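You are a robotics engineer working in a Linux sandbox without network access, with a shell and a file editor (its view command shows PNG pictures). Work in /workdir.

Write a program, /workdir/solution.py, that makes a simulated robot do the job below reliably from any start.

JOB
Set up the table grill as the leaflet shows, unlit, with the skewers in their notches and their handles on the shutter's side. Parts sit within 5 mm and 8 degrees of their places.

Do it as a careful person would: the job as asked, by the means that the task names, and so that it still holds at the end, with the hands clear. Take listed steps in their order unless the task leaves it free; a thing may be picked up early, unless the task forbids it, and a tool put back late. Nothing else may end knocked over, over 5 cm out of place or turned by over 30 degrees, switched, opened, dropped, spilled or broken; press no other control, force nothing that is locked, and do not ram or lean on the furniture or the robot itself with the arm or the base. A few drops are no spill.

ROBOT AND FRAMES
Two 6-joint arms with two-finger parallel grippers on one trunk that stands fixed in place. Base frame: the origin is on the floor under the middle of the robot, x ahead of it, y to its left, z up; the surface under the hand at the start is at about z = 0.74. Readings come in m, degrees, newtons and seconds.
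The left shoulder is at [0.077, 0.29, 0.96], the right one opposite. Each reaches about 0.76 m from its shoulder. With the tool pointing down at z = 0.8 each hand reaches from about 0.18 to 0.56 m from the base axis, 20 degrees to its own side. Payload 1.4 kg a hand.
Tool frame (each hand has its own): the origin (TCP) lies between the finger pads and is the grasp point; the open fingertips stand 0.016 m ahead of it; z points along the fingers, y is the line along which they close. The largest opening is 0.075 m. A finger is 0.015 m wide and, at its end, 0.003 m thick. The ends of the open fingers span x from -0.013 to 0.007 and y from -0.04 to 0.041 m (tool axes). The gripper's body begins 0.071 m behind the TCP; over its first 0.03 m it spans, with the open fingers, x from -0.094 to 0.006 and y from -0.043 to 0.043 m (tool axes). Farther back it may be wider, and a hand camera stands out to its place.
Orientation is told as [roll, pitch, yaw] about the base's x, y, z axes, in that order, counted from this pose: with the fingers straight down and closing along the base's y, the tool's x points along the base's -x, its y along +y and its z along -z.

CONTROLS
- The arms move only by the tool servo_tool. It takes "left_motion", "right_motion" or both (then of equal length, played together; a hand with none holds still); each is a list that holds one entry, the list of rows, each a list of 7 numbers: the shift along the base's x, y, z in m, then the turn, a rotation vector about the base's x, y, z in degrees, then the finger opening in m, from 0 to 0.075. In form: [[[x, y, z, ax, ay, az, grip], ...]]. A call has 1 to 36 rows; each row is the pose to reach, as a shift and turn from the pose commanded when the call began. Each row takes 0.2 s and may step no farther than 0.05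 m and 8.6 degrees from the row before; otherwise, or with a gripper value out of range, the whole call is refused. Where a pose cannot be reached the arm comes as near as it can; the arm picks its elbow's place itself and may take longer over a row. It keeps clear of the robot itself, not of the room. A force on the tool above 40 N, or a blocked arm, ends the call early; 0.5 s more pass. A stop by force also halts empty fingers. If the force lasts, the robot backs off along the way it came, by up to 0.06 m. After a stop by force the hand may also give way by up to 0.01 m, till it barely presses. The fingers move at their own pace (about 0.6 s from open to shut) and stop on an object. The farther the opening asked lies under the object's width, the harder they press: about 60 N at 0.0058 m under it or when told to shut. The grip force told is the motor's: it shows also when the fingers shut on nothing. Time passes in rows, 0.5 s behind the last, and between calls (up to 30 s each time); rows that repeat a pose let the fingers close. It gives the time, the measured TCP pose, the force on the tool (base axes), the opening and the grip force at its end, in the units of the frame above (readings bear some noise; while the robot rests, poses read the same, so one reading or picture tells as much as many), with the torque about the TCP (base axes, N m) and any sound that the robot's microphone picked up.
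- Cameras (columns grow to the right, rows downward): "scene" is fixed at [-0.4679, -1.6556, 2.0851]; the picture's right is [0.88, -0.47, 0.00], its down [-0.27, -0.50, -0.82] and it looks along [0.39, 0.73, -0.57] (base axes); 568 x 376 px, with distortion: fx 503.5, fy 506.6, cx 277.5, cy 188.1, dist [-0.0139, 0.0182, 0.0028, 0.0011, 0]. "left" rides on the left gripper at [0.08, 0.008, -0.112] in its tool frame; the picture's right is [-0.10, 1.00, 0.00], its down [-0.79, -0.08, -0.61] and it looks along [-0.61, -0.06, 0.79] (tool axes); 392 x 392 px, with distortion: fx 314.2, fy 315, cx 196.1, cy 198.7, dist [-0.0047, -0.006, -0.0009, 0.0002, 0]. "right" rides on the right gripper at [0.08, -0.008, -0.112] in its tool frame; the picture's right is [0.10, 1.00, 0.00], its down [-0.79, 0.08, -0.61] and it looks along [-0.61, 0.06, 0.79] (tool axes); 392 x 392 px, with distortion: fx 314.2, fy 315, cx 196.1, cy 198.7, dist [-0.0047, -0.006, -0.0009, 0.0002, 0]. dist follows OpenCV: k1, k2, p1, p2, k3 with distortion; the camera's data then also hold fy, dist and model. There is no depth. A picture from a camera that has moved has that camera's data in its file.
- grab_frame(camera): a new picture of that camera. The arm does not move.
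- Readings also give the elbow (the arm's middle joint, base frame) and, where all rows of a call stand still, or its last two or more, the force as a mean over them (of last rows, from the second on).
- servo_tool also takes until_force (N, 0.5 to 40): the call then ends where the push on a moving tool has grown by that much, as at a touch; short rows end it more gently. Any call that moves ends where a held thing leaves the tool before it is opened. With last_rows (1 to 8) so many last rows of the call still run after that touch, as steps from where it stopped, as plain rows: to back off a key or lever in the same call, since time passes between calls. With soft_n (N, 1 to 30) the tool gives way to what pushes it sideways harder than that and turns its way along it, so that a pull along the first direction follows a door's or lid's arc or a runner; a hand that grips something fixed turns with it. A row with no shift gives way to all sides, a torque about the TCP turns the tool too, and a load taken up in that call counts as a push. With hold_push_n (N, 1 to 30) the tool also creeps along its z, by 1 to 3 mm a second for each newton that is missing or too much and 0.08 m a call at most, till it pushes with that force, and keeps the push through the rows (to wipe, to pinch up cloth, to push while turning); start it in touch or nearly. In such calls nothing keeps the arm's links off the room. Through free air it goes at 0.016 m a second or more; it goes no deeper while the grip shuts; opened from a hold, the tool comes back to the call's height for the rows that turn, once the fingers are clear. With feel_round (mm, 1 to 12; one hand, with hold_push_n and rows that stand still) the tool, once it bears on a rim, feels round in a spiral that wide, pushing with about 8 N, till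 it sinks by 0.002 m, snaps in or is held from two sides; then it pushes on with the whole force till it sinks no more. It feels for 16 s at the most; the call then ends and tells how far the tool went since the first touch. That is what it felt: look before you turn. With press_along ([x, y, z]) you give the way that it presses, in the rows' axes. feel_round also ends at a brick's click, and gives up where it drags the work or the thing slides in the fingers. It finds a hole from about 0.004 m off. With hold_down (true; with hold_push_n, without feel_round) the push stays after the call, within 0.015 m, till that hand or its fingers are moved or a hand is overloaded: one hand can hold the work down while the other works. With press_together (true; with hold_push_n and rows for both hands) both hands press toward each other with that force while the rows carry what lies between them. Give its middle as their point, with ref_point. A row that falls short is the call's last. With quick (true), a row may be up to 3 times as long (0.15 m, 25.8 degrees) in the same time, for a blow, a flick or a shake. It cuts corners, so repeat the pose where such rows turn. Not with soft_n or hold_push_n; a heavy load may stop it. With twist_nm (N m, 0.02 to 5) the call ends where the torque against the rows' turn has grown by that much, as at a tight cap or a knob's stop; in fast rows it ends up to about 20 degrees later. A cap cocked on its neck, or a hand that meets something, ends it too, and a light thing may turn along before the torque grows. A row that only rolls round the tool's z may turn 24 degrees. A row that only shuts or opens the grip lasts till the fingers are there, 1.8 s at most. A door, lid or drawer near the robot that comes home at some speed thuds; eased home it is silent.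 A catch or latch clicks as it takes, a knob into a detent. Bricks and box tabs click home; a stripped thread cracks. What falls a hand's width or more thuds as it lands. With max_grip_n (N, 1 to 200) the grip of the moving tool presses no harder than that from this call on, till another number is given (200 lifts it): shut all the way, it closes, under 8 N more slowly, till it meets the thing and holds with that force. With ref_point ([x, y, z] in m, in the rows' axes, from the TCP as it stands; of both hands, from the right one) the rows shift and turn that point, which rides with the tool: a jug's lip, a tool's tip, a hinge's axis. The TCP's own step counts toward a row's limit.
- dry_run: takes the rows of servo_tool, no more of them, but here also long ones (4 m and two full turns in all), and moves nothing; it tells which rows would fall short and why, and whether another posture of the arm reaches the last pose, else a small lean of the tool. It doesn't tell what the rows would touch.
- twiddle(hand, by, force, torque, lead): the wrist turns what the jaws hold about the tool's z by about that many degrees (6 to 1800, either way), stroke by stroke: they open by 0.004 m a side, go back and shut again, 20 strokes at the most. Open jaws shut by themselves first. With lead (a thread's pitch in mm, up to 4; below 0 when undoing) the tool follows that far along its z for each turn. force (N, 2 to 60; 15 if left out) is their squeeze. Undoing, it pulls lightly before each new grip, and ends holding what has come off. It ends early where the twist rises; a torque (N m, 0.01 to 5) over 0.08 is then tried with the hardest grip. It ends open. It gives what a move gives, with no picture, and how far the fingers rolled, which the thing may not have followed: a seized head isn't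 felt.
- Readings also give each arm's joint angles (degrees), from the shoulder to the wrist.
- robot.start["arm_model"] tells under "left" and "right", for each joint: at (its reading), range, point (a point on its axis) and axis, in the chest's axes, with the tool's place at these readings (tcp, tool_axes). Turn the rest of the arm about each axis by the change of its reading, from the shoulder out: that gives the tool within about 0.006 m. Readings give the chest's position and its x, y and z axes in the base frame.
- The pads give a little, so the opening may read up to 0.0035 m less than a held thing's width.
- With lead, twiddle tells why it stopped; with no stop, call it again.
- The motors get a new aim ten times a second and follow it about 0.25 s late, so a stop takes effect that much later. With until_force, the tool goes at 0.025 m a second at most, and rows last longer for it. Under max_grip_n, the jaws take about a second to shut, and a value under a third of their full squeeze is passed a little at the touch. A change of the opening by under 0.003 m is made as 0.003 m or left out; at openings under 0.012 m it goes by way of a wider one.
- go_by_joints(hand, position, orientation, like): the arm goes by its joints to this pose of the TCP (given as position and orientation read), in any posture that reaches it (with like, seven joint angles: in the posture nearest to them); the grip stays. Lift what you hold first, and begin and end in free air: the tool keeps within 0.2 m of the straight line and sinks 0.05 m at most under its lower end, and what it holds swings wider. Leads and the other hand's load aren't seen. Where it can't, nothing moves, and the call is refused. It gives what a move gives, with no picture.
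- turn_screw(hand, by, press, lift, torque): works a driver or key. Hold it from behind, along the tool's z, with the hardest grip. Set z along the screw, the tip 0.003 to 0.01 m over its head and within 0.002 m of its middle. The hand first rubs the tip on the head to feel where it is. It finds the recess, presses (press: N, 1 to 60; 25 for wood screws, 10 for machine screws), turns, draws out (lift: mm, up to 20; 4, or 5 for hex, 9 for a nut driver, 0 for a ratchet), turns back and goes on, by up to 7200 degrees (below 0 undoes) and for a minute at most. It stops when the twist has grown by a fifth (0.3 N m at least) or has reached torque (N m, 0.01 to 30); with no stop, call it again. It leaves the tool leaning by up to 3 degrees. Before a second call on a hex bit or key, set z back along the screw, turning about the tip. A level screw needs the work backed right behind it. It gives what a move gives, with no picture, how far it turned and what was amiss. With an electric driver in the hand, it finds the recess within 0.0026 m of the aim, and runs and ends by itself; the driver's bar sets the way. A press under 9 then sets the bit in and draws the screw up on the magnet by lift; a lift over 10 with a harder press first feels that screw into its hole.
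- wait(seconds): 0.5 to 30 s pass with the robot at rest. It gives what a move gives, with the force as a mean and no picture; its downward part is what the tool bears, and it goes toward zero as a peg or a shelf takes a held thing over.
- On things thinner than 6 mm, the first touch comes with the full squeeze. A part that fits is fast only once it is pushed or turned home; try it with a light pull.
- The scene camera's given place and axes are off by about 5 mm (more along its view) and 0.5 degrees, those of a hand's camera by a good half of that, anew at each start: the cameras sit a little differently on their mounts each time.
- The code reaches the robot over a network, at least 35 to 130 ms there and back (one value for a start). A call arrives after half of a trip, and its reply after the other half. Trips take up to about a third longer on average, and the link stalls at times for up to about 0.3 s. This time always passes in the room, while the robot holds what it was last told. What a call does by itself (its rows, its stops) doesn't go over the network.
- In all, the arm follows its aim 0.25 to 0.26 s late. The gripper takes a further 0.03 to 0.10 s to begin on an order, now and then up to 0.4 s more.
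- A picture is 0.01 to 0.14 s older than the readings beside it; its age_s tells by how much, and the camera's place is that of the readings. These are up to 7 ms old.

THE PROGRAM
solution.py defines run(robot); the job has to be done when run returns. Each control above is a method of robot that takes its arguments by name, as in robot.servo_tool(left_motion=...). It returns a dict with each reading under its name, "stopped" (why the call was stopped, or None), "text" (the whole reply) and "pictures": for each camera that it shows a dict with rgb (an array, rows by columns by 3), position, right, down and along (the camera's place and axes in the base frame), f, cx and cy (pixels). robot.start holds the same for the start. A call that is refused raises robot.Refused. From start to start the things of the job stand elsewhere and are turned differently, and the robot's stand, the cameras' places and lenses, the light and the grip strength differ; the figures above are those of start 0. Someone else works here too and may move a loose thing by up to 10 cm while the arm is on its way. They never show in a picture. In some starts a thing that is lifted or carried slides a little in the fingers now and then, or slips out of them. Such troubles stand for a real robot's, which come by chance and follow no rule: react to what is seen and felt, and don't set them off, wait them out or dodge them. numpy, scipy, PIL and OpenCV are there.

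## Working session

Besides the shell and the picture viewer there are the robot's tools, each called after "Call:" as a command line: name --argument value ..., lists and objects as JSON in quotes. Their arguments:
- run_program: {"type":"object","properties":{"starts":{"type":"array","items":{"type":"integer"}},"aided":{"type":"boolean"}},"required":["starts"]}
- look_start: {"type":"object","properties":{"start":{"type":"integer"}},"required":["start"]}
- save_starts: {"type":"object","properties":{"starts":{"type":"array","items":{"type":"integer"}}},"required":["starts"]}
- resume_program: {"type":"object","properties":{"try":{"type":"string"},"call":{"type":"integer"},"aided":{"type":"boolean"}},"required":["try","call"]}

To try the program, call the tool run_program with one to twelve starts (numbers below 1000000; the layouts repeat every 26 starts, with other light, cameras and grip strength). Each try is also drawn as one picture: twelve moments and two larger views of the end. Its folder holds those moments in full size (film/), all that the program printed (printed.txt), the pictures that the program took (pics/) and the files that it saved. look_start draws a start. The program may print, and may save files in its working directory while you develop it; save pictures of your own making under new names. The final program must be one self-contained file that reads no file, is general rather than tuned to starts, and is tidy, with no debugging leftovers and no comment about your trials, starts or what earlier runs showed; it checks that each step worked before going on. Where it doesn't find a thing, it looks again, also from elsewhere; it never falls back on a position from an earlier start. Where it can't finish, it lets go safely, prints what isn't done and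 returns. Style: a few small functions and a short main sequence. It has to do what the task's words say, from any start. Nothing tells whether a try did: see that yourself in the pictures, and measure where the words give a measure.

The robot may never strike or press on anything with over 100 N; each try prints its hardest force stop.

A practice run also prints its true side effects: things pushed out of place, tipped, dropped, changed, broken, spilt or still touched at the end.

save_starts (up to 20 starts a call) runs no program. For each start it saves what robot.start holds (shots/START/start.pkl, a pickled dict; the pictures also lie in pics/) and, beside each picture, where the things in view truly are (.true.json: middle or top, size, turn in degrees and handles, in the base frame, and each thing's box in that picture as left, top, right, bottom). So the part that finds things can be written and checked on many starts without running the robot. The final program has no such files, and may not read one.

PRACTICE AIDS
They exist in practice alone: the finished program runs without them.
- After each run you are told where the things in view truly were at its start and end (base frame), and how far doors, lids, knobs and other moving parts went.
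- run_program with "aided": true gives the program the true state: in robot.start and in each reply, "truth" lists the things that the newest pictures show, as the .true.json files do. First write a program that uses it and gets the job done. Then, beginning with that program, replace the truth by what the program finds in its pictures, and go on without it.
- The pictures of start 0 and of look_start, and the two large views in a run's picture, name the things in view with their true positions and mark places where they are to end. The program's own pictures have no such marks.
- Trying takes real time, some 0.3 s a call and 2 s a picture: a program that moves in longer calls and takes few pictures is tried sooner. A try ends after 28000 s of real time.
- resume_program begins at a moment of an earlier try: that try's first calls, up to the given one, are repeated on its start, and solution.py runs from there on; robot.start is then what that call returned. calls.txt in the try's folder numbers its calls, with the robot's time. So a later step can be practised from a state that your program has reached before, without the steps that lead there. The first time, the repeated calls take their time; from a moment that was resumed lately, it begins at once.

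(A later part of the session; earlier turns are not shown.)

```bash
cd /workdir; cat src/a_geo.py src/b_see.py
```

```text
"""Sets up the table grill as its leaflet shows.

The hand cameras find every part by fitting its shape to their pictures. The same fits calibrate the arms, so that
grips and placings, which are planned clear of everything around, land within about a millimetre.
Lengths are in metres and angles in radians, except in the tables of measures (millimetres and degrees).
"""
import itertools
from collections import Counter, namedtuple
from contextlib import suppress
from copy import copy
from functools import cached_property, lru_cache
from types import SimpleNamespace

import cv2
import numpy as np
from numpy.linalg import inv, norm
from scipy.linalg import block_diag
from scipy.ndimage import maximum_filter
from scipy.sparse.csgraph import dijkstra
from scipy.spatial.transform import Rotation
from scipy.special import expit

MM, DEG = 1e-3, np.pi / 180
TABLE = 0.74
OPEN = 0.075
X, Y, Z = 0, 1, 2
RNG = np.random.default_rng(0)


class Trouble(Exception):
    """A step did not work out."""


SETBACKS = Trouble, ValueError  # the latter: a fit or a plan with nothing to go by


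# ---------------------------------------------------------------- poses (4 x 4, any number of them at once)

def shift(x=0.0, y=0.0, z=0.0):
    place = np.stack(np.broadcast_arrays(x, y, z), -1)
    pose = np.tile(np.eye(4), place.shape[:-1] + (1, 1))
    pose[..., :3, 3] = place
    return pose


def turn(axis, angle):
    pose = np.tile(np.eye(4), np.shape(angle) + (1, 1))
    i, j = (axis + 1) % 3, (axis + 2) % 3
    pose[..., i, i] = pose[..., j, j] = np.cos(angle)
    pose[..., j, i], pose[..., i, j] = np.sin(angle), -np.sin(angle)
    return pose


def twist(move):
    """The pose made of a shift and a rotation vector."""
    pose = shift(move[..., 0], move[..., 1], move[..., 2])
    pose[..., :3, :3] = Rotation.from_rotvec(move[..., 3:].reshape(-1, 3)).as_matrix().reshape(pose[..., :3, :3].shape)
    return pose


def untwist(pose):
    turns = Rotation.from_matrix(pose[..., :3, :3].reshape(-1, 3, 3)).as_rotvec()
    return np.concatenate([pose[..., :3, 3], turns.reshape(pose[..., :3, 3].shape)], -1)


def apply(pose, points):
    return points @ np.swapaxes(pose[..., :3, :3], -1, -2) + pose[..., None, :3, 3]


def unit(vectors):
    return vectors / (norm(vectors, axis=-1, keepdims=True) + 1e-12)


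def six(millimetres, degrees):
    """Three lengths and three angles; one number stands for all three."""
    return np.r_[np.broadcast_to(millimetres, 3) * MM, np.broadcast_to(degrees, 3) * DEG]


def combinations(*choices):
    """One flat array for each list of choices, together holding every combination."""
    return [grid.ravel() for grid in np.meshgrid(*choices, indexing='ij')]


def between(start, end, step=0.01, angle=3 * DEG):
    """The poses of a straight move, without its start."""
    move = untwist(inv(start) @ end)
    count = int(max(norm(move[:3]) / step, norm(move[3:]) / angle)) + 1
    return start @ twist(np.arange(1, count + 1)[:, None] / count * move)


# ---------------------------------------------------------------- shapes

def box_distance(points, boxes):
    """Signed distance of points (..., 3) from each of the boxes (n, 3, 2)."""
    x, y, z = (np.maximum(boxes[:, i, 0] - points[..., i, None], points[..., i, None] - boxes[:, i, 1]) for i in range(3))
    return np.sqrt(x.clip(0) ** 2 + y.clip(0) ** 2 + z.clip(0) ** 2) + np.minimum(np.maximum(np.maximum(x, y), z), 0)


def box_edges(boxes, step):
    """Points on the outer and inner edges of a union of boxes, the edges' directions, and the ways out of the solid."""
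    edges = [np.zeros((3, 0, 3))]
    for box, axis, a, b in itertools.product(boxes, range(3), (0, 1), (0, 1)):
        way, u, v = np.roll(np.eye(3), -axis, 0)
        count = int(np.ptp(box[axis]) / step + 0.5)
        along = box[axis, 0] + np.ptp(box[axis]) * (np.arange(count) + 0.5) / max(count, 1)
        line = along[:, None] * way + u * box[:, a] + v * box[:, b]
        sides = np.array([u + v, u - v, v - u, -u - v])
        filled = (box_distance(line[:, None] + 0.2 * MM * sides, boxes) < 0).any(-1)
        edges.append(np.stack([line, 0 * line + way, filled @ -sides])[:, filled.sum(1) % 2 == 1])
    return np.concatenate(edges, 1)


def mirrored(boxes, axis):
    """The boxes (x from, x to, y from, y to, z from, z to) and their mirror images."""
    images = np.array(boxes, float).reshape(-1, 3, 2)
    images[:, axis] = -images[:, axis, ::-1]
    return list(boxes) + images.reshape(-1, 6).tolist()


def lump(middle, half, profile, squareness, axis=X):
    """The corners of a rounded body: rings round an axis, scaled as the profile says."""
    angle = np.arange(16) * np.pi / 8
    ring = np.stack([np.cos(angle), np.sin(angle)], 1)
    ring /= norm(ring, squareness, axis=1, keepdims=True)
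    points = [(side * along, *(scale * point)) for along, scale in profile for side in (-1, 1) for point in ring]
    return np.roll(points, axis, 1) * half + middle


class Shape:
    """A union of boxes and rounded lumps, given in millimetres."""

    def __init__(self, boxes=(), lumps=(), step=3):
        self.boxes = np.reshape(boxes, (-1, 3, 2)) * MM
        self.lumps = [np.array(points) * MM for points in lumps]
        self.step = step * MM
        around = np.reshape([np.stack([p.min(0), p.max(0)], 1) for p in self.lumps], (-1, 3, 2))
        self.solids = np.concatenate([self.boxes, around])
        self.cores = np.concatenate([self.boxes, around + np.ptp(around, axis=2)[..., None] * [0.12, -0.12]])
        self.bounds = np.stack([self.solids[..., 0].min(0), self.solids[..., 1].max(0)], 1)
        self.middle, self.size = self.bounds.mean(1), np.ptp(self.bounds, axis=1)
        self.foot = np.array(list(itertools.product(*self.bounds[:2], [0])))

    @cached_property
    def edges(self):
        return box_edges(self.boxes, self.step)

    @cached_property
    def skin(self):
        """Points that stand for the shape in checks for clearance."""
        return np.vstack([box_edges(self.boxes, 5 * MM)[0][::2], *(points[::2] for points in self.lumps)])

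    def outline(self, eye):
        """Points on the edges and the lumps' contours as seen from eye, their directions, and how far they may swell."""
        parts = [self.edges * np.reshape((1, 1, 0.35 * MM), (3, 1, 1))]
        for corners in self.lumps:
            middle = corners.mean(0)
            rays = (corners - eye) @ np.linalg.svd([middle - eye])[2].T
            flat = (rays[:, 1:] / np.abs(rays[:, :1]) * norm(middle - eye)).astype(np.float32)
            ring = cv2.convexHull(flat, returnPoints=False)[:, 0]
            ring = np.r_[ring, ring[0]]
            length = np.r_[0, np.cumsum(norm(np.diff(flat[ring], axis=0), axis=1))]
            along = np.arange(self.step / 2, length[-1], self.step)
            points = np.stack([np.interp(along, length, c) for c in corners[ring].T], 1)
            ways = unit(np.diff(corners[ring], axis=0)[np.searchsorted(length, along) - 1])
            outs = unit(np.cross(ways, points - eye))
            parts.append([points, ways, outs * np.sign(np.sum(outs * (points - middle))) * 0.8 * MM])
        return np.concatenate(parts, 1)


def hidden(points, eye, boxes):
    """Whether a box lies between the eye and each point."""
    way = (eye - points)[..., None, :] + 1e-9
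    a, b = (boxes[..., 0] + 1e-4 - points[..., None, :]) / way, (boxes[..., 1] - 1e-4 - points[..., None, :]) / way
    enter, leave = np.minimum(a, b).max(-1), np.maximum(a, b).min(-1)
    return ((leave > np.maximum(enter, 0.01)) & (enter < 1)).any(-1)


def skewer_shape(pieces):
    return Shape([(-70, 66, -1.6, 1.6, 8.9, 12.1), (-100, -70, -4.5, 4.5, 8.5, 12.5)], pieces, 2.5)


# Each shape stands on z = 0 with its length along x. The grill's shutter side is -y; a skewer's handle is at -x.
SHAPES = {
    'grill': Shape(
        [(-130, 130, -50, 50, 6, 20.5), (-31.9, 31.9, -76.9, -66, 12, 16.6)]
        + mirrored([(-130, 130, 50, 66, 6, 100), (-114, 114, 40, 50, 20.5, 46)], Y)
        + mirrored([(114, 130, -50, 50, 20.5, 86.6), (114, 130, -37.8, 37.8, 86.6, 100), (102, 114, -40, 40, 20.5, 46),
                    (114, 130, 48.2, 50, 86.6, 100), (114, 130, -50, -48.2, 86.6, 100), (84, 96, -66.8, -66, 8, 84),
                    (29.3, 31.9, -76.9, -66, 16.6, 45), (21.1, 29.3, -76.9, -74.4, 16.6, 45)], X), step=4),
    'shutter': Shape([(-28, 28, -3, 3, 0, 45)], step=2),
    'holder': Shape([(-36, 36, -16, 16, 0, 4)] + mirrored([(-36, 36, 4.2, 16, 4, 16)], Y)
                    + mirrored([(29.5, 36, -4.2, 4.2, 4, 16)], X)),
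    'pan': Shape([(-100, 100, -38, 38, 0, 2.5), (-18, 18, -2.7, 2.7, 2.5, 24)]
                 + mirrored([(-100, 100, 36, 38, 2.5, 10)], Y) + mirrored([(98, 100, -36, 36, 2.5, 10)], X)),
    'grate': Shape([(-55, 55, -9.2, 9.2, 0, 5.3), (-15.5, 15.5, -3.6, 3.6, 5.3, 24)]
                   + mirrored([(-55, 55, 40, 48.5, 0, 5.3)], Y)
                   + mirrored([(45.2, 55, -40, 40, 0, 5.3)]
                              + [(x - 4.15, x + 4.15, -40, 40, 0, 5.3) for x in (7.05, 21.15, 35.25)], X)),
    'charcoal': Shape(lumps=[lump((0, 0, 11.5), (42.5, 12.5, 11.5), [(1, .5), (.92, .72), (.7, .94), (.3, 1)], 3)]),
    'rail': Shape([(-130, 130, -4.5, 4.5, 0, 17.5)]
                  + mirrored([(x + 2.6, end - 2.6, -4.5, 4.5, 17.5, 20.5) for x, end in ((0, 44), (44, 88), (88, 132.6))]
                             + [(x + 6, end - 6, -4.5, 4.5, 20.5, 24) for x, end in ((0, 44), (44, 88), (88, 133))], X)),
    'chicken': skewer_shape([lump((x, 0, z), half, [(1, .55), (.75, .88), (.3, 1)], 2.8) for x, z, *half in (
        (-22.5, 9.8, 13.3, 14.4, 11.9), (0.3, 10.8, 12.5, 14.5, 11.9), (25.8, 9.6, 11.2, 13.3, 11.4))]),
    'leek': skewer_shape([lump((x, 0, 10.5), (10.7, 14.4, 10.7), [(1, .93), (.94, 1)], 2, Y) for x in (-23, 0.7, 24.4)]),
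    'platter': Shape([(-95, 95, -130, 130, 0, 4)] + mirrored([(-87, 87, 126, 130, 4, 8)], Y)
                     + mirrored([(91, 95, -122, 122, 4, 8)], X), step=6),
    'leaflet': Shape([(-215, 215, 0, 60, -30, 335)], step=6),
    # Where the hands never go, seen from the grill: its work place ends there.
    'beyond': Shape([(-1400, -480, -900, 900, -100, 900), (410, 900, -280, 400, 0, 35), (450, 900, 150, 400, 0, 350)]),
    # Where things may be that have not been found yet, seen from the grill and from the robot.
    'unsurveyed': Shape([(-900, 900, -300, 400, 0, 60), (-330, 270, 170, 400, 0, 120), (-330, 270, 230, 400, 0, 300)]),
    'unknown': Shape([(150, 900, -900, 900, 700, 850), (520, 900, -900, 900, 700, 1050)]),
    'hand': Shape([(-95, 115, -60, 60, -280, 20)]),
    'trunk': Shape([(-100, 175, -430, 430, 783, 873)]),
    'shoulders': Shape([(-110, -30, -40, 40, 866, 1700)] + mirrored([(10, 115, 250, 350, 866, 1000)], Y)),
}


def clearance(points, radii, obstacles):
    """How far each set of balls (m, n, 3) stays from the table and the obstacles (shape, pose); exact up to 3 cm."""
    radii = np.broadcast_to(radii, points.shape[:-1])
    gap = np.minimum((points[..., Z] - TABLE - radii).min(1), 0.03)
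    middles = points.mean(1)
    sizes = (norm(points[:1] - middles[:1, None], axis=2) + radii[:1]).max(initial=0)
    for shape, pose in obstacles:
        back = inv(pose)
        sets = np.flatnonzero(box_distance(apply(back, middles), shape.bounds[None])[:, 0] - sizes < gap.clip(0))
        local = apply(back, points[sets])
        out = np.abs(local - shape.middle) - shape.size / 2
        out = np.maximum(np.maximum(out[..., X], out[..., Y]), out[..., Z]) - radii[sets]
        rows, balls = np.nonzero(out < gap[sets, None].clip(0))
        np.minimum.at(gap, sets[rows], box_distance(local[rows, balls], shape.solids).min(-1) - radii[rows, balls])
    return gap


# ---------------------------------------------------------------- the arm and its gripper

DOWN = turn(Y, np.pi)  # the tool pointing straight down, its camera on the robot's side
LINKS = [((0, 0, 0), Z), ((0.02, 0, 0), Y), ((0, 0, 0.264), Y), ((-0.06, 0, 0.245), Y), ((0, 0, 0.0739), X),
         ((0, 0, 0), Z)]
FLANGE = shift(0.0441, 0, 0.1663)
LIMITS = np.array([(-135, -70, 37, -86, -75, -116), (135, 116, 165, 86, 75, 116)]) * DEG
TIP = 16 * MM
SIGHT_LINE = unit(np.array([-0.08, 0, 0.123]))  # from the camera to the pads, in the tool's frame
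# Cross-sections of a finger: z, x from, x to, and y from, y to as counted from the pad.
FINGER = np.array([(16, -5, 6, 0, 2.5), (-11, -29, 6, 0.5, 7.5), (-32, -49, 6, 1, 16), (-45, -70, 6, 1.3, 21),
                   (-53, -94, 6, 1.5, 24), (-70, -94, 6, 1.5, 24)]) * MM


def chain(joints):
    """The frames of the six joints and of the tool, seen from the arm's foot."""
    frames = [np.eye(4)]
    for i, (offset, axis) in enumerate(LINKS):
        frames.append(frames[-1] @ shift(*offset) @ turn(axis, joints[..., i]))
    return frames[1:] + [frames[-1] @ FLANGE]


def solve_joints(tool, least_bend=0.0):
    """The joint angles for tool poses seen from the arm's foot; the elbow keeps the least bend if the arm is too short."""
    upper, fore, bend, link = 0.264, np.hypot(0.06, 0.245), np.arctan2(0.06, 0.245), 0.0739
    wrist = (tool @ inv(FLANGE))[..., :3, 3]
    heading = np.arctan2(wrist[..., Y], wrist[..., X])
    hand = turn(Z, -heading) @ tool
    pitch = np.arctan2(hand[..., X, Z], hand[..., Z, Z]) % (2 * np.pi)
    out = np.hypot(wrist[..., X], wrist[..., Y]) - 0.02 - link * np.sin(pitch)
    up = wrist[..., Z] - link * np.cos(pitch)
    cosine = np.clip((out ** 2 + up ** 2 - upper ** 2 - fore ** 2) / (2 * upper * fore), -1, np.cos(least_bend))
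    elbow = np.arccos(cosine)
    shoulder = np.arctan2(out, up) - np.arctan2(fore * np.sin(elbow), upper + fore * cosine)
    return np.stack([heading, shoulder, elbow + bend, pitch - shoulder - elbow - bend,
                     -np.arcsin(hand[..., Y, Z].clip(-1, 1)), np.arctan2(hand[..., Y, X], hand[..., Y, Y])], -1)


def finger_pieces(width):
    """The corners of the convex pieces of both fingers, those at the tips first."""
    return [np.array([(x, side * (width / 2 + y), z) for z, *spans in FINGER[i:i + 2]
                      for x in spans[:2] for y in spans[2:]]) for i in range(len(FINGER) - 1) for side in (-1, 1)]


@lru_cache(maxsize=None)
def hand_balls():
    """Points that cover the shut gripper and its camera in the tool's frame, how they move as it opens, and radii."""
    balls = []
    for z, side in itertools.product(np.r_[16:-30:-4, -34:-72:-9] * MM, (-1, 1)):
        x0, x1, y0, y1 = (np.interp(-z, -FINGER[:, 0], column) for column in FINGER[:, 1:].T)
        balls += [(x, side * y1, z, side / 2, 0) for x in np.linspace(x0, x1, int((x1 - x0) / 0.018) + 2)]
        balls += [(x, side * y0, z, side / 2, 0) for x in (x0, x1)]
    balls += [(x, y, -0.079, 0, 0.009) for x in np.linspace(-0.086, -0.002, 7) for y in (-0.036, 0, 0.036)]
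    balls += [(-0.044, 0, -0.11, 0, 0.035), (-0.044, 0, -0.166, 0, 0.05), (0.087, 0, -0.122, 0, 0.021)]
    balls = np.array(balls + [(x, 0, -0.118, 0, 0.008) for x in (0, 0.02, 0.04, 0.06)])
    return balls[:, :3], balls[:, 3:4] * (0, 1, 0), balls[:, 4]


# ---------------------------------------------------------------- pictures

def camera_pose(picture):
    pose = shift(*picture['position'])
    pose[:3, :3] = Rotation.from_matrix(np.array([picture[key] for key in ('right', 'down', 'along')]).T).as_matrix()
    return pose


def project(lens, points):
    """The pixels of points given in the camera's frame."""
    depth = np.maximum(points[..., Z], 1e-3)
    x, y = (points[..., X] / depth).clip(-1.5, 1.5), (points[..., Y] / depth).clip(-1.5, 1.5)
    k1, k2, p1, p2 = lens['dist'][:4]
    r = x * x + y * y
    scale = 1 + k1 * r + k2 * r * r
    return np.stack([lens['cx'] + lens['f'] * (x * scale + 2 * p1 * x * y + p2 * (r + 2 * x * x)),
                     lens['cy'] + lens['fy'] * (y * scale + p1 * (r + 2 * y * y) + 2 * p2 * x * y)], -1)


def lookup(image, pixels):
    """The image's values at the pixels, nought outside."""
    column, row = np.moveaxis(np.rint(pixels).astype(int), -1, 0)
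    height, width = image.shape[-2:]
    inside = (column >= 0) & (column < width) & (row >= 0) & (row < height)
    return image[..., row.clip(0, height - 1), column.clip(0, width - 1)] * inside


def unobstructed(lens, mount, width):
    """Which pixels the hand's own gripper leaves free."""
    free = np.zeros(lens['rgb'].shape[:2], np.uint8)
    free[1:-1, 1:-1] = 1
    body = np.array(list(itertools.product((-0.094, 0.007), (-0.07, 0.07), (-0.064, -0.09))))
    for piece in finger_pieces(width) + [body]:
        cv2.fillConvexPoly(free, cv2.convexHull(np.rint(project(lens, apply(inv(mount), piece))).astype(np.int32)), 0)
    return cv2.erode(free, np.ones((7, 7), np.uint8)) > 0


DARK, PALE, RED, AMBER, GREEN = range(5)


class View:
    """A picture of a hand camera, and the means to fit shapes to it."""

    def __init__(self, picture, free):
        self.picture, self.free = picture, free
        self.tones = cv2.GaussianBlur(np.sqrt(picture['rgb'].astype(np.float32)), (0, 0), 0.7)

    @cached_property
    def edge_maps(self):
        """For two blurs and twelve directions, how much edge there is near each pixel."""
        dx, dy = (cv2.Sobel(self.tones, cv2.CV_32F, *order) / 8 for order in ((1, 0), (0, 1)))
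        strongest = (dx * dx + dy * dy).argmax(-1)[..., None]
        dx, dy = (np.take_along_axis(d, strongest, -1)[..., 0] for d in (dx, dy))
        strength, angle = np.minimum(np.hypot(dx, dy), 0.4) * self.free, np.arctan2(dy, dx)
        sharp = [strength * np.square(np.square(np.square(np.cos(angle - k * np.pi / 12)))) for k in range(12)]
        return [[np.uint8(cv2.GaussianBlur(edges, (0, 0), blur) * 630) for edges in sharp] for blur in (2.5, 1.3)]

    @cached_property
    def colours(self):
        """How well each pixel suits each of the COLOURS, judged against the wood of the table."""
        logs = np.log(cv2.GaussianBlur(self.picture['rgb'].astype(np.float32), (0, 0), 0.8) + 4)
        light, warm, green = np.moveaxis(logs @ np.float32([[1 / 3, 1, -0.45], [1 / 3, 0, 1], [1 / 3, -1, -0.55]]), -1, 0)
        wood = self.free * np.exp(-((warm - 0.42) / 0.12) ** 2 - ((green - 0.02) / 0.05) ** 2) + 1e-6
        for _ in range(3):
            warm, green = warm - np.average(warm, weights=wood), green - np.average(green, weights=wood)
            wood = self.free * np.exp(-(warm / 0.09) ** 2 - (green / 0.025) ** 2) + 1e-6
        warm = warm - (cv2.medianBlur(np.uint8(warm.clip(0, 0.3) * 255), 101) / 255) * (warm / 0.1).clip(0, 1)  # shade is warmer
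        light = light - np.average(light, weights=wood)
        light = light - cv2.blur(light * wood, (91, 91)) / (cv2.blur(wood, (91, 91)) + 0.01)
        grey, ruddy = expit((-0.17 - warm) / 0.03) * expit((0.04 - green) / 0.02), expit((warm - 0.2) / 0.05)
        yellow = expit((green - 0.09 * warm + 0.01) / 0.02)
        leek = expit((green - 0.09) / 0.02) * expit((0.2 - warm) / 0.04)
        return np.float32([grey * expit(-light / 0.06), grey * expit(light / 0.06), ruddy * (1 - yellow), ruddy * yellow, leek])

    def nearest_edges(self, pixels, normals, reach):
        """How far along each normal the likeliest edge lies, and whether there is one."""
        steps = np.arange(-reach - 1, reach + 1.1, 0.5)
        across = pixels[:, None] + steps[:, None] * normals[:, None]
        profile = np.mean([cv2.remap(self.tones, (across + k * normals[:, None, ::-1] * (1, -1)).astype(np.float32),
                                     None, cv2.INTER_LINEAR, borderMode=cv2.BORDER_REPLICATE) for k in range(-2, 3)], 0)
        slope = norm(profile[:, 2:] - profile[:, :-2], axis=-1)
        before, here, after, steps = slope[:, :-2], slope[:, 1:-1], slope[:, 2:], steps[2:-2]
        peaks = (here >= before) & (here > after) & (here > 0.2)
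        score = peaks * np.minimum(here, 1.5) * np.exp(-(steps / reach) ** 2)
        best = np.arange(len(pixels)), score.argmax(1)
        fine = 0.25 * (before - after)[best] / np.minimum((before - 2 * here + after)[best], -1e-6)
        return steps[best[1]] + fine.clip(-0.25, 0.25), peaks[best]


class Sight:
    """The outline of a shape in a view. The shape's pose is given in the camera's frame, as are those of the blockers."""

    def __init__(self, view, shape, pose, blockers):
        self.view, self.shape, self.pose, self.blockers = view, shape, pose, blockers
        points, ways, swells = shape.outline(inv(pose)[:3, 3])
        seen = lookup(view.free, project(view.picture, apply(pose, points)))
        for other, place in [(shape, pose), *blockers]:
            local, eye = apply(inv(place) @ pose, points), inv(place)[:3, 3]
            if other is shape or hidden(local[seen], eye, other.bounds[None]).any():
                seen[seen] = ~hidden(local[seen], eye, other.cores)
        self.points, self.swells, rough = points[seen], swells[seen], np.flatnonzero(seen) >= shape.edges.shape[1]
        along = np.diff(project(view.picture, apply(pose, self.points + np.multiply.outer((0, MM), ways[seen]))), axis=0)[0]
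        normals, self.weights = unit(along)[:, ::-1] * (-1, 1), np.minimum(norm(along, axis=1), 1) + 1e-9
        # A lump's contour may be some pixels off; points that run in a rare direction have more votes.
        self.normals = normals * (1 + rough * 0.6 * MM * view.picture['f'] / norm(apply(pose, self.points), axis=1))[:, None]
        rarity = np.sum(normals @ inv(normals.T * self.weights @ normals + 3 * np.eye(2)) * normals, 1)
        self.votes = np.sqrt(self.weights) * (1 + self.weights.sum() * rarity)

    def moved(self, move):
        return Sight(self.view, self.shape, self.pose @ twist(move), self.blockers)

    def scores(self, level, moves):
        """How well the outline lies on blurred edges after each of the twists."""
        marks = np.cumsum(self.votes)
        some = np.searchsorted(marks, np.linspace(0, marks[-1], 120, endpoint=False))
        bins = np.rint(np.arctan2(*self.normals[some].T[::-1]) * 12 / np.pi).astype(int) % 12
        pixels = project(self.view.picture, apply(self.pose @ twist(moves), self.points[some]))
        return sum(lookup(edges, pixels[:, bins == k]).sum(1) for k, edges in enumerate(self.view.edge_maps[level]))

    def misfits(self, poses, swells, reach):
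        """For each point: how a step from the first pose and swell to each later one moves it across the outline, how far
        off the nearest edge lies, how far that can be trusted, and its votes."""
        pixels = project(self.view.picture, apply(poses, self.points + swells[:, None, None] * self.swells))
        offsets, found = self.view.nearest_edges(pixels[0], self.normals, reach)
        steps = np.sum((pixels[1:] - pixels[0]) * self.normals, -1) / np.sum(self.normals ** 2, -1)
        return np.c_[steps.T, offsets, found * self.weights * min(2, 300 / len(found)), self.votes]


def fit(sights, spread):
    """The twist that lays a shape on the pictures, its covariance, and the share of the outline that fits."""
    return max((fine_fit(sights, spread, start) for start in [np.zeros(6), *rough_fits(sights, spread)]),
               key=lambda fit: fit[2] - 0.004 * fit[0] @ inv(spread) @ fit[0])


def fit_with_leeway(sights, spread, leeways):
    """A fit, and by which of the leeways it takes the shape to have moved: by none, unless that fits clearly better."""
    best, merit = None, -1
    for rank, leeway in enumerate((np.zeros(6), *leeways)):
        if merit < 1 - 0.08 * rank:
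            move, left, share = fit(sights, spread + np.diag(leeway ** 2))
            if share - 0.08 * rank > merit:
                best, merit = (move, left, share, leeway), share - 0.08 * rank
    return best


def rough_fits(sights, spread):
    """A few unlike twists, out of many drawn from the spread (a covariance), that lay the outline on edges."""
    sights, best = [sight for sight in sights if len(sight.points) >= 12], np.zeros((1, 6))
    for level, scale, count in ((0, 1.3, 1500), (0, 0.35, 600), (1, 0.2, 600), (1, 0.1, 600)) * bool(sights):
        tries = np.resize(best, (count, 6)) + scale * RNG.normal(size=(count, 6)) @ np.linalg.cholesky(spread).T
        scores = sum(sight.scores(level, tries) for sight in sights) * (1 - 0.004 * np.sum(tries @ inv(spread) * tries, 1))
        tries, best = tries[np.argsort(-scores)], []
        pixels = np.hstack([project(s.view.picture, apply(s.pose @ twist(tries), s.shape.foot)) for s in sights])
        while len(tries) and len(best) < 20:
            best.append(tries[0])
            unlike = norm(pixels - pixels[0], axis=2).mean(1) > 4
            tries, pixels = tries[unlike], pixels[unlike]
    return best[:5]


def fine_fit(sights, spread, start):
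    move, firmness = np.r_[start, 0], inv(block_diag(spread, 1))
    poses, sights = [sight.pose for sight in sights], [sight.moved(start) for sight in sights]
    for reach in (4, 3, 2, 2, 1.5):
        nudged = move + 1e-5 * np.eye(8, 7, -1)
        rows = [sight.misfits(pose @ twist(nudged[:, :6]), nudged[:, 6], reach)
                for pose, sight in zip(poses, sights) if len(sight.points) >= 12]
        if not rows:
            return np.zeros(6), spread, 0.0
        rows = np.vstack(rows)
        slopes, (offsets, weights, votes), step = rows[:, :7] / 1e-5, rows[:, 7:].T, np.zeros(7)
        for _ in range(5):
            misfit = offsets - slopes @ step
            trust = weights / (1 + (misfit / (0.35 * reach)) ** 2)
            left = inv(slopes.T * trust @ slopes + firmness)
            step = left @ (slopes.T @ (trust * offsets) - firmness @ move)
        move = move + step
    return move[:6], left[:6, :6], np.average((weights > 0) & (np.abs(misfit) < 1), weights=votes)
```

```bash
cd /workdir; cat src/c_arm.py src/d_plan.py src/e_find.py
```

```text
# ---------------------------------------------------------------- what is known, and how well

class Belief:
    """One Kalman filter over all small unknowns: the errors of the arms and cameras and of the things' places."""

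    def __init__(self):
        self.values, self.spread = np.zeros(0), np.zeros((0, 0))

    def add(self, doubt):
        slots = slice(len(self.values), len(self.values) + len(doubt))
        self.values, self.spread = np.r_[self.values, 0 * doubt], block_diag(self.spread, np.diag(doubt ** 2))
        return slots

    def fade(self, slots, doubt, keep=0.0):
        """Forgets some unknowns, wholly or in part."""
        self.values[slots] *= keep
        self.spread[slots] *= keep
        self.spread[:, slots] *= keep
        self.spread[slots, slots] += (1 - keep ** 2) * np.diag(doubt ** 2)

    def widen(self, slots, doubt):
        """Allows that some unknowns have changed."""
        self.spread[slots, slots] += np.diag(doubt ** 2)

    def expect(self, predict, noise):
        """A predicted pose, how its twist depends on the unknowns, and its covariance."""
        pose = predict(self.values)
        slopes = untwist(inv(pose) @ predict(self.values + 1e-6 * np.eye(len(self.values)))).T / 1e-6
        return pose, slopes, slopes @ self.spread @ slopes.T + np.diag(noise ** 2)

    def learn(self, predict, noise, seen, left):
        """Takes in that a picture moved the predicted pose to seen and cut its covariance down to left."""
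        before = self.values
        _, slopes, spread = self.expect(predict, noise)
        gain = self.spread @ slopes.T @ inv(spread)
        for _ in range(3):
            surprise = untwist(inv(predict(self.values)) @ seen) + slopes @ (self.values - before)
            self.values = before + gain @ surprise
        self.spread = self.spread - gain @ (spread - left) @ gain.T
        self.spread = (self.spread + self.spread.T) / 2


BELIEF = Belief()


class Frame:
    """A pose known roughly: a base pose, on a carrier if there is one, times a small unknown twist."""

    def __init__(self, base, doubt, carrier=None):
        self.slots, self.base, self.carrier = BELIEF.add(doubt), base, carrier

    def put(self, base, doubt, carrier=None):
        self.base, self.carrier = base, carrier
        BELIEF.fade(self.slots, doubt)

    def loosen(self, doubt):
        """Keeps the pose but allows that it has changed."""
        self.put(self.base @ twist(BELIEF.values[self.slots]), doubt, self.carrier)

    def pose_for(self, values):
        own = self.base @ twist(values[..., self.slots])
        return own if self.carrier is None else self.carrier.pose_for(values) @ own

    @property
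    def pose(self):
        return self.pose_for(BELIEF.values)


class Thing(Frame):
    def __init__(self, kind, base, doubt, carrier=None):
        super().__init__(base, doubt, carrier)
        self.kind, self.shape, self.corrections, self.origin = kind, SHAPES[kind], 0, base

    @property
    def middle(self):
        return apply(self.pose, self.shape.middle[None])[0]


# ---------------------------------------------------------------- driving an arm

DRIFT = six(0.8, 0.2)  # the part of the tool's error that changes from place to place
LEAST_BEND = 20 * DEG  # a straighter elbow makes the force reading run wild


class Arm:
    """One arm with its camera. Joint angles are those read; poses are the true ones as far as known."""

    def __init__(self, robot, side):
        self.robot, self.side, self.sign = robot, side, 1 if side == 'left' else -1
        self.foot = Frame(shift(0.06, 0.3 * self.sign, 0.96), six(5, 0.7))
        self.offsets, self.sag = BELIEF.add(np.array([1, 1.5, 1.5, 3, 3, 3]) * DEG), BELIEF.add(np.ones(3) * DEG)
        self.drift = BELIEF.add(DRIFT)
        self.joints, self.aim, self.grip, self.held = np.zeros(6), None, OPEN, None
        self.note(robot.start)
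        self.lens = robot.start['pictures'][side]
        self.camera = Frame(inv(self.reading) @ camera_pose(self.lens), six(3, 0.4), self)

    def note(self, reply):
        self.reading = shift(*reply[self.side + '_position']) @ DOWN
        tilt = Rotation.from_euler('xyz', reply[self.side + '_orientation'], degrees=True)
        self.reading[:3, :3] = tilt.as_matrix() @ self.reading[:3, :3]
        joints = solve_joints(inv(self.foot.base) @ self.reading)
        BELIEF.fade(self.drift, DRIFT, 0.97 * np.exp(-norm(joints - self.joints) / 1.5))
        self.joints, self.width = joints, reply[self.side + '_gripper_width']
        self.force = np.array(reply[self.side + '_force'])

    def joint_errors(self, values, joints):
        lever = np.sin(np.cumsum(joints[..., 1:4], -1)) * (0.5, 0.5, 0.3)
        lever = np.cumsum(lever[..., ::-1], -1)[..., ::-1] - (0.7, 0.4, 0)
        return values[..., self.offsets] + (values[..., self.sag] * lever) @ np.eye(6)[1:4]

    def pose_for(self, values, joints=None):
        joints = self.joints if joints is None else joints
        tool = chain(joints + self.joint_errors(values, joints))[-1]
        return self.foot.pose_for(values) @ tool @ twist(values[..., self.drift])

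    @property
    def pose(self):
        return self.pose_for(BELIEF.values)

    def joints_for(self, tools):
        tools = inv(self.foot.pose) @ tools @ inv(twist(BELIEF.values[self.drift]))
        true = solve_joints(tools, LEAST_BEND + BELIEF.values[self.offsets][2])
        return true - self.joint_errors(BELIEF.values, true - self.joint_errors(BELIEF.values, true))

    def slack(self, tools):
        """How far the joints stay within their limits at these poses; below zero the arm cannot get there."""
        joints = self.joints_for(tools)
        return np.minimum(joints - LIMITS[0], LIMITS[1] - joints).min(-1)

    def play(self, path, pace=1.0, touch=False):
        """Follows a path of joint angles; pace 1 is the fastest.

        Counting from the reading makes up for the arm's lag. After a touch it counts from the aim, lest force builds up.
        """
        path, self.aim = np.vstack([self.joints if self.aim is None else self.aim, path]), None
        path = np.vstack([path[:1], *(np.linspace(a, b, int(norm(b - a) / 0.02) + 2)[1:] for a, b in zip(path, path[1:]))])
        poses = self.foot.base @ chain(path)[-1]
        steps = untwist(inv(poses[:-1]) @ poses[1:])
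        effort = np.c_[norm(steps[:, :3], axis=1) / 0.04, norm(steps[:, 3:], axis=1) / (7 * DEG), abs(np.diff(path, axis=0)) / (9 * DEG)]
        effort = np.r_[0, np.cumsum(effort.max(1))] / pace
        marks = np.linspace(0, effort[-1], int(effort[-1]) + 2)
        marks = np.r_[marks, marks[-1], marks[-1]]  # the last rows let the arm come to rest
        rows = self.foot.base @ chain(np.stack([np.interp(marks, effort, angles) for angles in path.T], 1))[-1]
        for first in range(0, len(rows) - 1, 36):
            self.send(rows[first], rows[first + 1:first + 37])
        self.aim = path[-1] if touch else None

    def send(self, start, poses, **options):
        turns = Rotation.from_matrix(poses[:, :3, :3] @ start[:3, :3].T).as_rotvec(degrees=True)
        rows = np.c_[poses[:, :3, 3] - start[:3, 3], turns, np.full(len(poses), self.grip)]
        try:
            reply = self.robot.servo_tool(**{self.side + '_motion': [rows.tolist()]}, **options)
        except self.robot.Refused as refusal:
            raise Trouble(refusal)
        self.note(reply)
        if reply['stopped']:
            raise Trouble(reply['stopped'])

    def move(self, *tools, pace=0.4, touch=False):
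        """Straight moves from pose to pose; it tells by how far the tool fell short of the last."""
        self.play(self.joints_for(np.vstack([between(*leg) for leg in zip((self.pose, *tools), tools)])), pace, touch)
        return norm((self.pose - tools[-1])[:3, 3])

    def set_grip(self, width, **options):
        self.grip = float(np.clip(width, 0, OPEN))
        self.send(np.eye(4), np.eye(4)[None], **options)

    def look(self):
        picture = self.robot.grab_frame(camera=self.side)['pictures'][self.side]
        self.joints = solve_joints(inv(self.foot.base) @ camera_pose(picture) @ inv(self.camera.base))
        return Shot(self, picture, unobstructed(picture, inv(self.pose) @ self.camera.pose, self.width))

    def find_fingertips(self, picture):
        """Tells where the camera truly sits from where it sees the fingers."""
        tips = Thing('hand', np.eye(4), six(0.1, 0.05), self)
        tips.shape = Shape(lumps=[piece / MM for piece in finger_pieces(self.width)[:2]], step=1)
        Shot(self, picture, np.ones(picture['rgb'].shape[:2], bool)).locate(tips)


class Shot(View):
    """A view together with the arm's posture when it was taken."""

    def __init__(self, arm, picture, free):
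        super().__init__(picture, free)
        self.arm, self.joints = arm, arm.joints

    def eye_for(self, values):
        camera = self.arm.camera
        return self.arm.pose_for(values, self.joints) @ camera.base @ twist(values[..., camera.slots])

    @property
    def eye(self):
        return self.eye_for(BELIEF.values)

    def sight(self, thing, others=(), pose=None):
        """What the others leave in view of a thing's outline, at its own pose or at another."""
        back = inv(self.eye)
        blockers = [(other.shape, back @ other.pose) for other in others if other is not thing]
        return Sight(self, thing.shape, back @ (thing.pose if pose is None else pose), blockers)

    def locate(self, thing, others=(), least=0.5, leeways=(), start=None):
        """The share of a thing's outline that can be laid on edges; if that is enough, the belief learns from it."""
        def predict(values):
            return inv(self.eye_for(values)) @ thing.pose_for(values)
        noise, sights = six(0.3, 0.1), [self.sight(thing, others)]
        pose, _, spread = BELIEF.expect(predict, noise)
        if start is None:
            move, left, share, leeway = fit_with_leeway(sights, spread, leeways if len(sights[0].points) > 20 else ())
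        else:
            (move, left, share), leeway = fine_fit(sights, spread, untwist(inv(thing.pose) @ start)), np.zeros(6)
        if share >= least:
            BELIEF.widen(thing.slots, leeway)
            BELIEF.learn(predict, noise, pose @ twist(move), left)
        return share


# ---------------------------------------------------------------- finding a way

def hand_room(tools, widths, obstacles):
    """The clearance of the gripper at these poses and openings."""
    points, spreading, radii = hand_balls()
    return clearance(apply(tools, points + spreading * np.reshape(widths, (-1, 1, 1))), radii, obstacles)


def arm_room(arm, joints, obstacles):
    """The clearance of the gripper and of what it holds at these joint angles."""
    tools = arm.pose_for(BELIEF.values, joints)
    room = hand_room(tools, max(arm.width, arm.grip), obstacles)
    if arm.held:
        load = tools @ inv(arm.pose) @ arm.held.pose
        room = np.minimum(room, clearance(apply(load, arm.held.shape.skin), 0.0, obstacles))
    return room


def route(arm, goal, obstacles):
    """Joint angles that lead to the goal, well clear of everything but near both ends."""
    ends = np.array([arm.joints, goal])
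    tools, end_room = arm.pose_for(BELIEF.values, ends), arm_room(arm, ends, obstacles)
    exits = arm.joints_for(np.vstack([shift(z=up) @ tools @ shift(z=-back) for up in (0, 0.03, 0.07, 0.12)
                                      for back in (0, 0.03, 0.07)][1:]))
    for caution in (1, 0.7, 0.5, 0.3):
        def free(joints):
            away = norm(arm.pose_for(BELIEF.values, joints)[:, None, :3, 3] - tools[:, :3, 3], axis=-1)
            need = np.minimum((end_room - 0.3 * end_room.clip(0) - MM + 0.25 * caution * away).min(1), 0.025 * caution)
            return arm_room(arm, joints, obstacles) >= need
        nodes = ends[0] + RNG.uniform(-0.4, 1.4, (500, 1)).clip(0, 1) * (ends[1] - ends[0])
        nodes += RNG.uniform(0.03, 0.5, (500, 1)) * (RNG.normal(size=(500, 6)) * (0.6, 0.8, 1, 1, 1, 1) - np.eye(6)[1])
        nodes = np.vstack([exits, nodes]).clip(*LIMITS)
        way = shortest_way(np.vstack([ends, nodes[free(nodes)]]), free)
        if way is not None:
            return way
    raise Trouble('no free way for the %s arm' % arm.side)


def shortest_way(nodes, free):
    """The shortest chain of free straight moves from the first node to the second, if there is one."""
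    costs = norm((nodes[:, None] - nodes) * (1, 1, 0.8, 0.5, 0.5, 0.3), axis=-1) + 0.1
    checked = set()
    for _ in range(300):
        before, way = dijkstra(costs, indices=1, return_predecessors=True)[1], [0]
        while before[way[-1]] >= 0:
            way.append(before[way[-1]])
        if way[-1] != 1:
            return None
        for a, b in set(zip(way, way[1:])) - checked:
            if not free(np.linspace(nodes[a], nodes[b], int(costs[a, b] / 0.025) + 2)[1:-1]).all():
                costs[a, b] = costs[b, a] = 0
                break
            checked.add((a, b))
        else:
            return nodes[way[1:]]


def viewpoints(targets, near, far):
    """Many chance poses of the tool from which its camera looks at one of the targets, past the fingers."""
    targets = targets[RNG.integers(len(targets), size=4000)]
    yaw, tilt, lean = RNG.uniform((-110, -20, -25), (110, 40, 25), (len(targets), 3)).T * DEG
    spot = (0.08, 0, -0.112) + RNG.uniform(near, far, (len(targets), 1)) * (-np.sin(21 * DEG), 0, np.cos(21 * DEG))
    return shift(*targets.T) @ turn(Z, yaw) @ turn(Y, -tilt) @ turn(X, lean) @ DOWN @ shift(*-spot.T)


def in_sight(arm, tools, points, screens):
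    """How large each point's surroundings would show from each pose of the tool; nought if behind a screen."""
    mount = inv(arm.pose) @ arm.camera.pose
    eyes, free = tools @ mount, unobstructed(arm.lens, mount, max(arm.width, arm.grip))
    local = apply(inv(eyes), points)
    seen = lookup(free, project(arm.lens, local)) & (local[..., Z] > 0)
    load = [(arm.held.shape.cores, tools @ inv(arm.pose) @ arm.held.pose)] if arm.held else []
    for boxes, pose in screens + load:
        back, (rows, columns) = np.broadcast_to(inv(pose), tools.shape), np.nonzero(seen)
        seen[rows, columns] = ~hidden(apply(back, points)[rows, columns], (back @ eyes)[rows, :3, 3], boxes)
    return seen * 0.3 * (eyes[:, None, Z, 3] - points[:, Z]) / np.sum(local ** 2, -1)


def precision(arm, tools, thing, screens):
    """How well a shot from each pose of the tool would pin down a thing's pose, from nought to one."""
    points, ways, _ = thing.shape.outline((inv(thing.pose) @ shift(*thing.middle + (0, 0, 1)))[:3, 3])
    some = RNG.permutation(len(points))[:150]
    points, ways = apply(thing.pose, points[some]), ways[some] @ thing.pose[:3, :3].T
    sizes = in_sight(arm, tools, points, screens + [(thing.shape.cores, thing.pose)]).clip(0, 1.4)
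    rays = points - (tools @ inv(arm.pose) @ arm.camera.pose)[:, None, :3, 3]
    normals = np.cross(rays, ways) * (sizes / norm(rays, axis=-1))[..., None]
    slopes = np.concatenate([normals, np.cross(points - thing.middle, normals) / 0.05], -1)
    spread = inv(0.4 * np.swapaxes(slopes, 1, 2) @ slopes + 0.04 * np.eye(6))
    return (1 + np.trace(spread, axis1=1, axis2=2)) ** -0.5 * sizes.any(1)


# ---------------------------------------------------------------- finding things

CELL = 3 * MM
WORK_PLACE = (-0.48, 0.42, -0.268, 0.32)  # x from, x to, y from, y to, seen from where the grill is first found
SKEWERS = ('chicken', 'leek')
# What each kind looks like from above: its height, and patches (colour, weight, x from, x to, y from, y to).


def patch(colour, length, width):
    """A rectangle of one colour with none of that colour round it."""
    x, y = length / 2, width / 2
    sides = (-x, x, y + 4, y + 12), (-x, x, -y - 12, -y - 4), (x + 4, x + 12, -y, y), (-x - 12, -x - 4, -y, y)
    return [(colour, 1, -x, x, -y, y)] + [(colour, weight, *side) for weight, side in zip((-.3, -.3, -.2, -.2), sides)]


HANDLE = [(AMBER, 0.2, -98, -72, -4, 4), (AMBER, -0.1, -98, -72, 9, 17), (AMBER, -0.1, -98, -72, -17, -9)]
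PATTERNS = {
    'leaflet': (4, [(PALE, 1, -210, 210, 3, 15), (PALE, -0.8, -210, 210, -15, -3), (PALE, -0.2, 216, 250, 3, 15),
                    (PALE, -0.2, -250, -216, 3, 15)]),
    'platter': (5, patch(PALE, 188, 258)),
    'pan': (6, patch(PALE, 196, 72) + [(DARK, 0.15, -15, 15, -8, 8)]),
    'grate': (4, patch(DARK, 108, 95)),
    'rail': (23, patch(PALE, 258, 8)),
    'charcoal': (12, patch(DARK, 82, 24)),
    'chicken': (13, patch(RED, 72, 26) + HANDLE),
    'leek': (13, patch(GREEN, 70, 28) + HANDLE),
    'holder': (14, patch(AMBER, 70, 32) + [(RED, 0.8, -35, 35, -16, 16)]),
}


def from_above(shots, frame, extent, height, screens, images):
    """The shots' images blended on a level plane in the frame, and where any of them shows it."""
    x, y = np.meshgrid(np.arange(*extent[:2], CELL), np.arange(*extent[2:], CELL), indexing='ij')
    points = apply(frame, np.stack([x, y, np.full(x.shape, height)], -1))
    total, weights = 0, 0
    for shot in shots:
        eye = shot.eye
        local = apply(inv(eye), points)
        pixels, distance = project(shot.picture, local), norm(local, axis=-1)
        seen = lookup(shot.free, pixels) & (local[..., Z] > 0)
        for boxes, pose in screens:
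            seen[seen] = ~hidden(apply(inv(pose), points[seen]), (inv(pose) @ eye)[:3, 3], boxes)
        weight = seen * ((eye[Z, 3] - points[..., Z]) / distance) ** 8 / distance ** 2
        total, weights = total + weight * lookup(images(shot), pixels), weights + weight
    return np.float32(total / (weights + 1e-9)), weights > 0


def matches(maps, patches, frame, extent, angles, count):
    """The best places of a pattern in the maps, each as a score and a pose."""
    reach = int(np.hypot(*np.abs([p[2:] for p in patches]).reshape(-1, 2, 2).max((0, 2))) * MM / CELL) + 1
    u, v = np.mgrid[-reach:reach + 1, -reach:reach + 1] * CELL / MM
    scores = np.zeros((len(angles),) + maps.shape[1:], np.float32)
    for score, angle in zip(scores, angles):
        x, y, kernels = u * np.cos(angle) + v * np.sin(angle), v * np.cos(angle) - u * np.sin(angle), {}
        for colour, weight, x0, x1, y0, y1 in patches:
            inside = (np.minimum(np.minimum(x - x0, x1 - x), np.minimum(y - y0, y1 - y)) * MM / CELL + 0.5).clip(0, 1)
            kernels[colour] = kernels.get(colour, 0) + weight * inside / inside.sum()
        for colour, kernel in kernels.items():
            score += cv2.filter2D(maps[colour], -1, np.float32(kernel), borderType=cv2.BORDER_CONSTANT)
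    best, which = scores.max(0), scores.argmax(0)
    peaks = np.argwhere(best == maximum_filter(best, 7))
    return [(best[i, j], frame @ shift(extent[0] + i * CELL, extent[2] + j * CELL) @ turn(Z, angles[which[i, j]]))
            for i, j in peaks[np.argsort(-best[tuple(peaks.T)])[:count]]]


def grill_guesses(shot):
    """Places where bright strips look like the grill's rim."""
    frame, extent = shift(z=TABLE), (0.1, 0.8, -0.45, 0.75)
    light, seen = from_above([shot], frame, extent, 0.1, [], lambda shot: np.log(shot.tones.sum(-1) + 3))
    fine, coarse = (cv2.GaussianBlur(light, (0, 0), s) / (cv2.GaussianBlur(np.float32(seen), (0, 0), s) + 1e-6) for s in (1.3, 5))
    ridges = ((fine - coarse) / 0.06).clip(-1, 1) * seen
    rim = [(0, 0.35, -130, 130, 50, 66), (0, 0.35, -130, 130, -66, -50), (0, 0.15, 114, 130, -38, 38),
           (0, 0.15, -130, -114, -38, 38)]
    return matches(ridges[None], rim, frame, extent, np.arange(-180, 0, 4) * DEG, 4)


def detect(shots, site, wanted, screens):
    """The likeliest poses of the wanted things (a list of kinds) on the table, each with its kind and score."""
    found = []
    for kind in filter(wanted.count, PATTERNS):
        height, patches = PATTERNS[kind]
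        maps, seen = from_above(shots, site, WORK_PLACE, height * MM, screens, lambda shot: shot.colours)
        angles = np.zeros(1) if kind == 'leaflet' else np.arange(0, 360 if kind in SKEWERS else 180, 3) * DEG
        if kind == 'leaflet':
            maps[..., :int((0.14 - WORK_PLACE[2]) / CELL)] = 0  # it stands behind the grill
        for score, pose in matches(maps, patches, site, WORK_PLACE, angles, 30):
            points = apply(pose, SHAPES[kind].skin * (0.8, 0.5, 1))
            taken = [(k, p) for k, p, _ in found if k != 'platter' or kind not in SKEWERS]
            if score > 0.3 and [k for k, *_ in found].count(kind) < wanted.count(kind) and not any(
                    covers(*other, points) > 0.15 for other in taken):
                found.append((kind, pose, score))
    return found


def covers(kind, pose, points):
    """The share of the points that lie over a thing; a leaflet's picture reaches far behind it."""
    bounds = SHAPES[kind].bounds[:2] + (((-0.05, 0.05), (0, 0.4)) if kind == 'leaflet' else 0)
    local = apply(inv(pose), points)[:, :2]
    return np.mean(((local > bounds[:, 0]) & (local < bounds[:, 1])).all(1))
```

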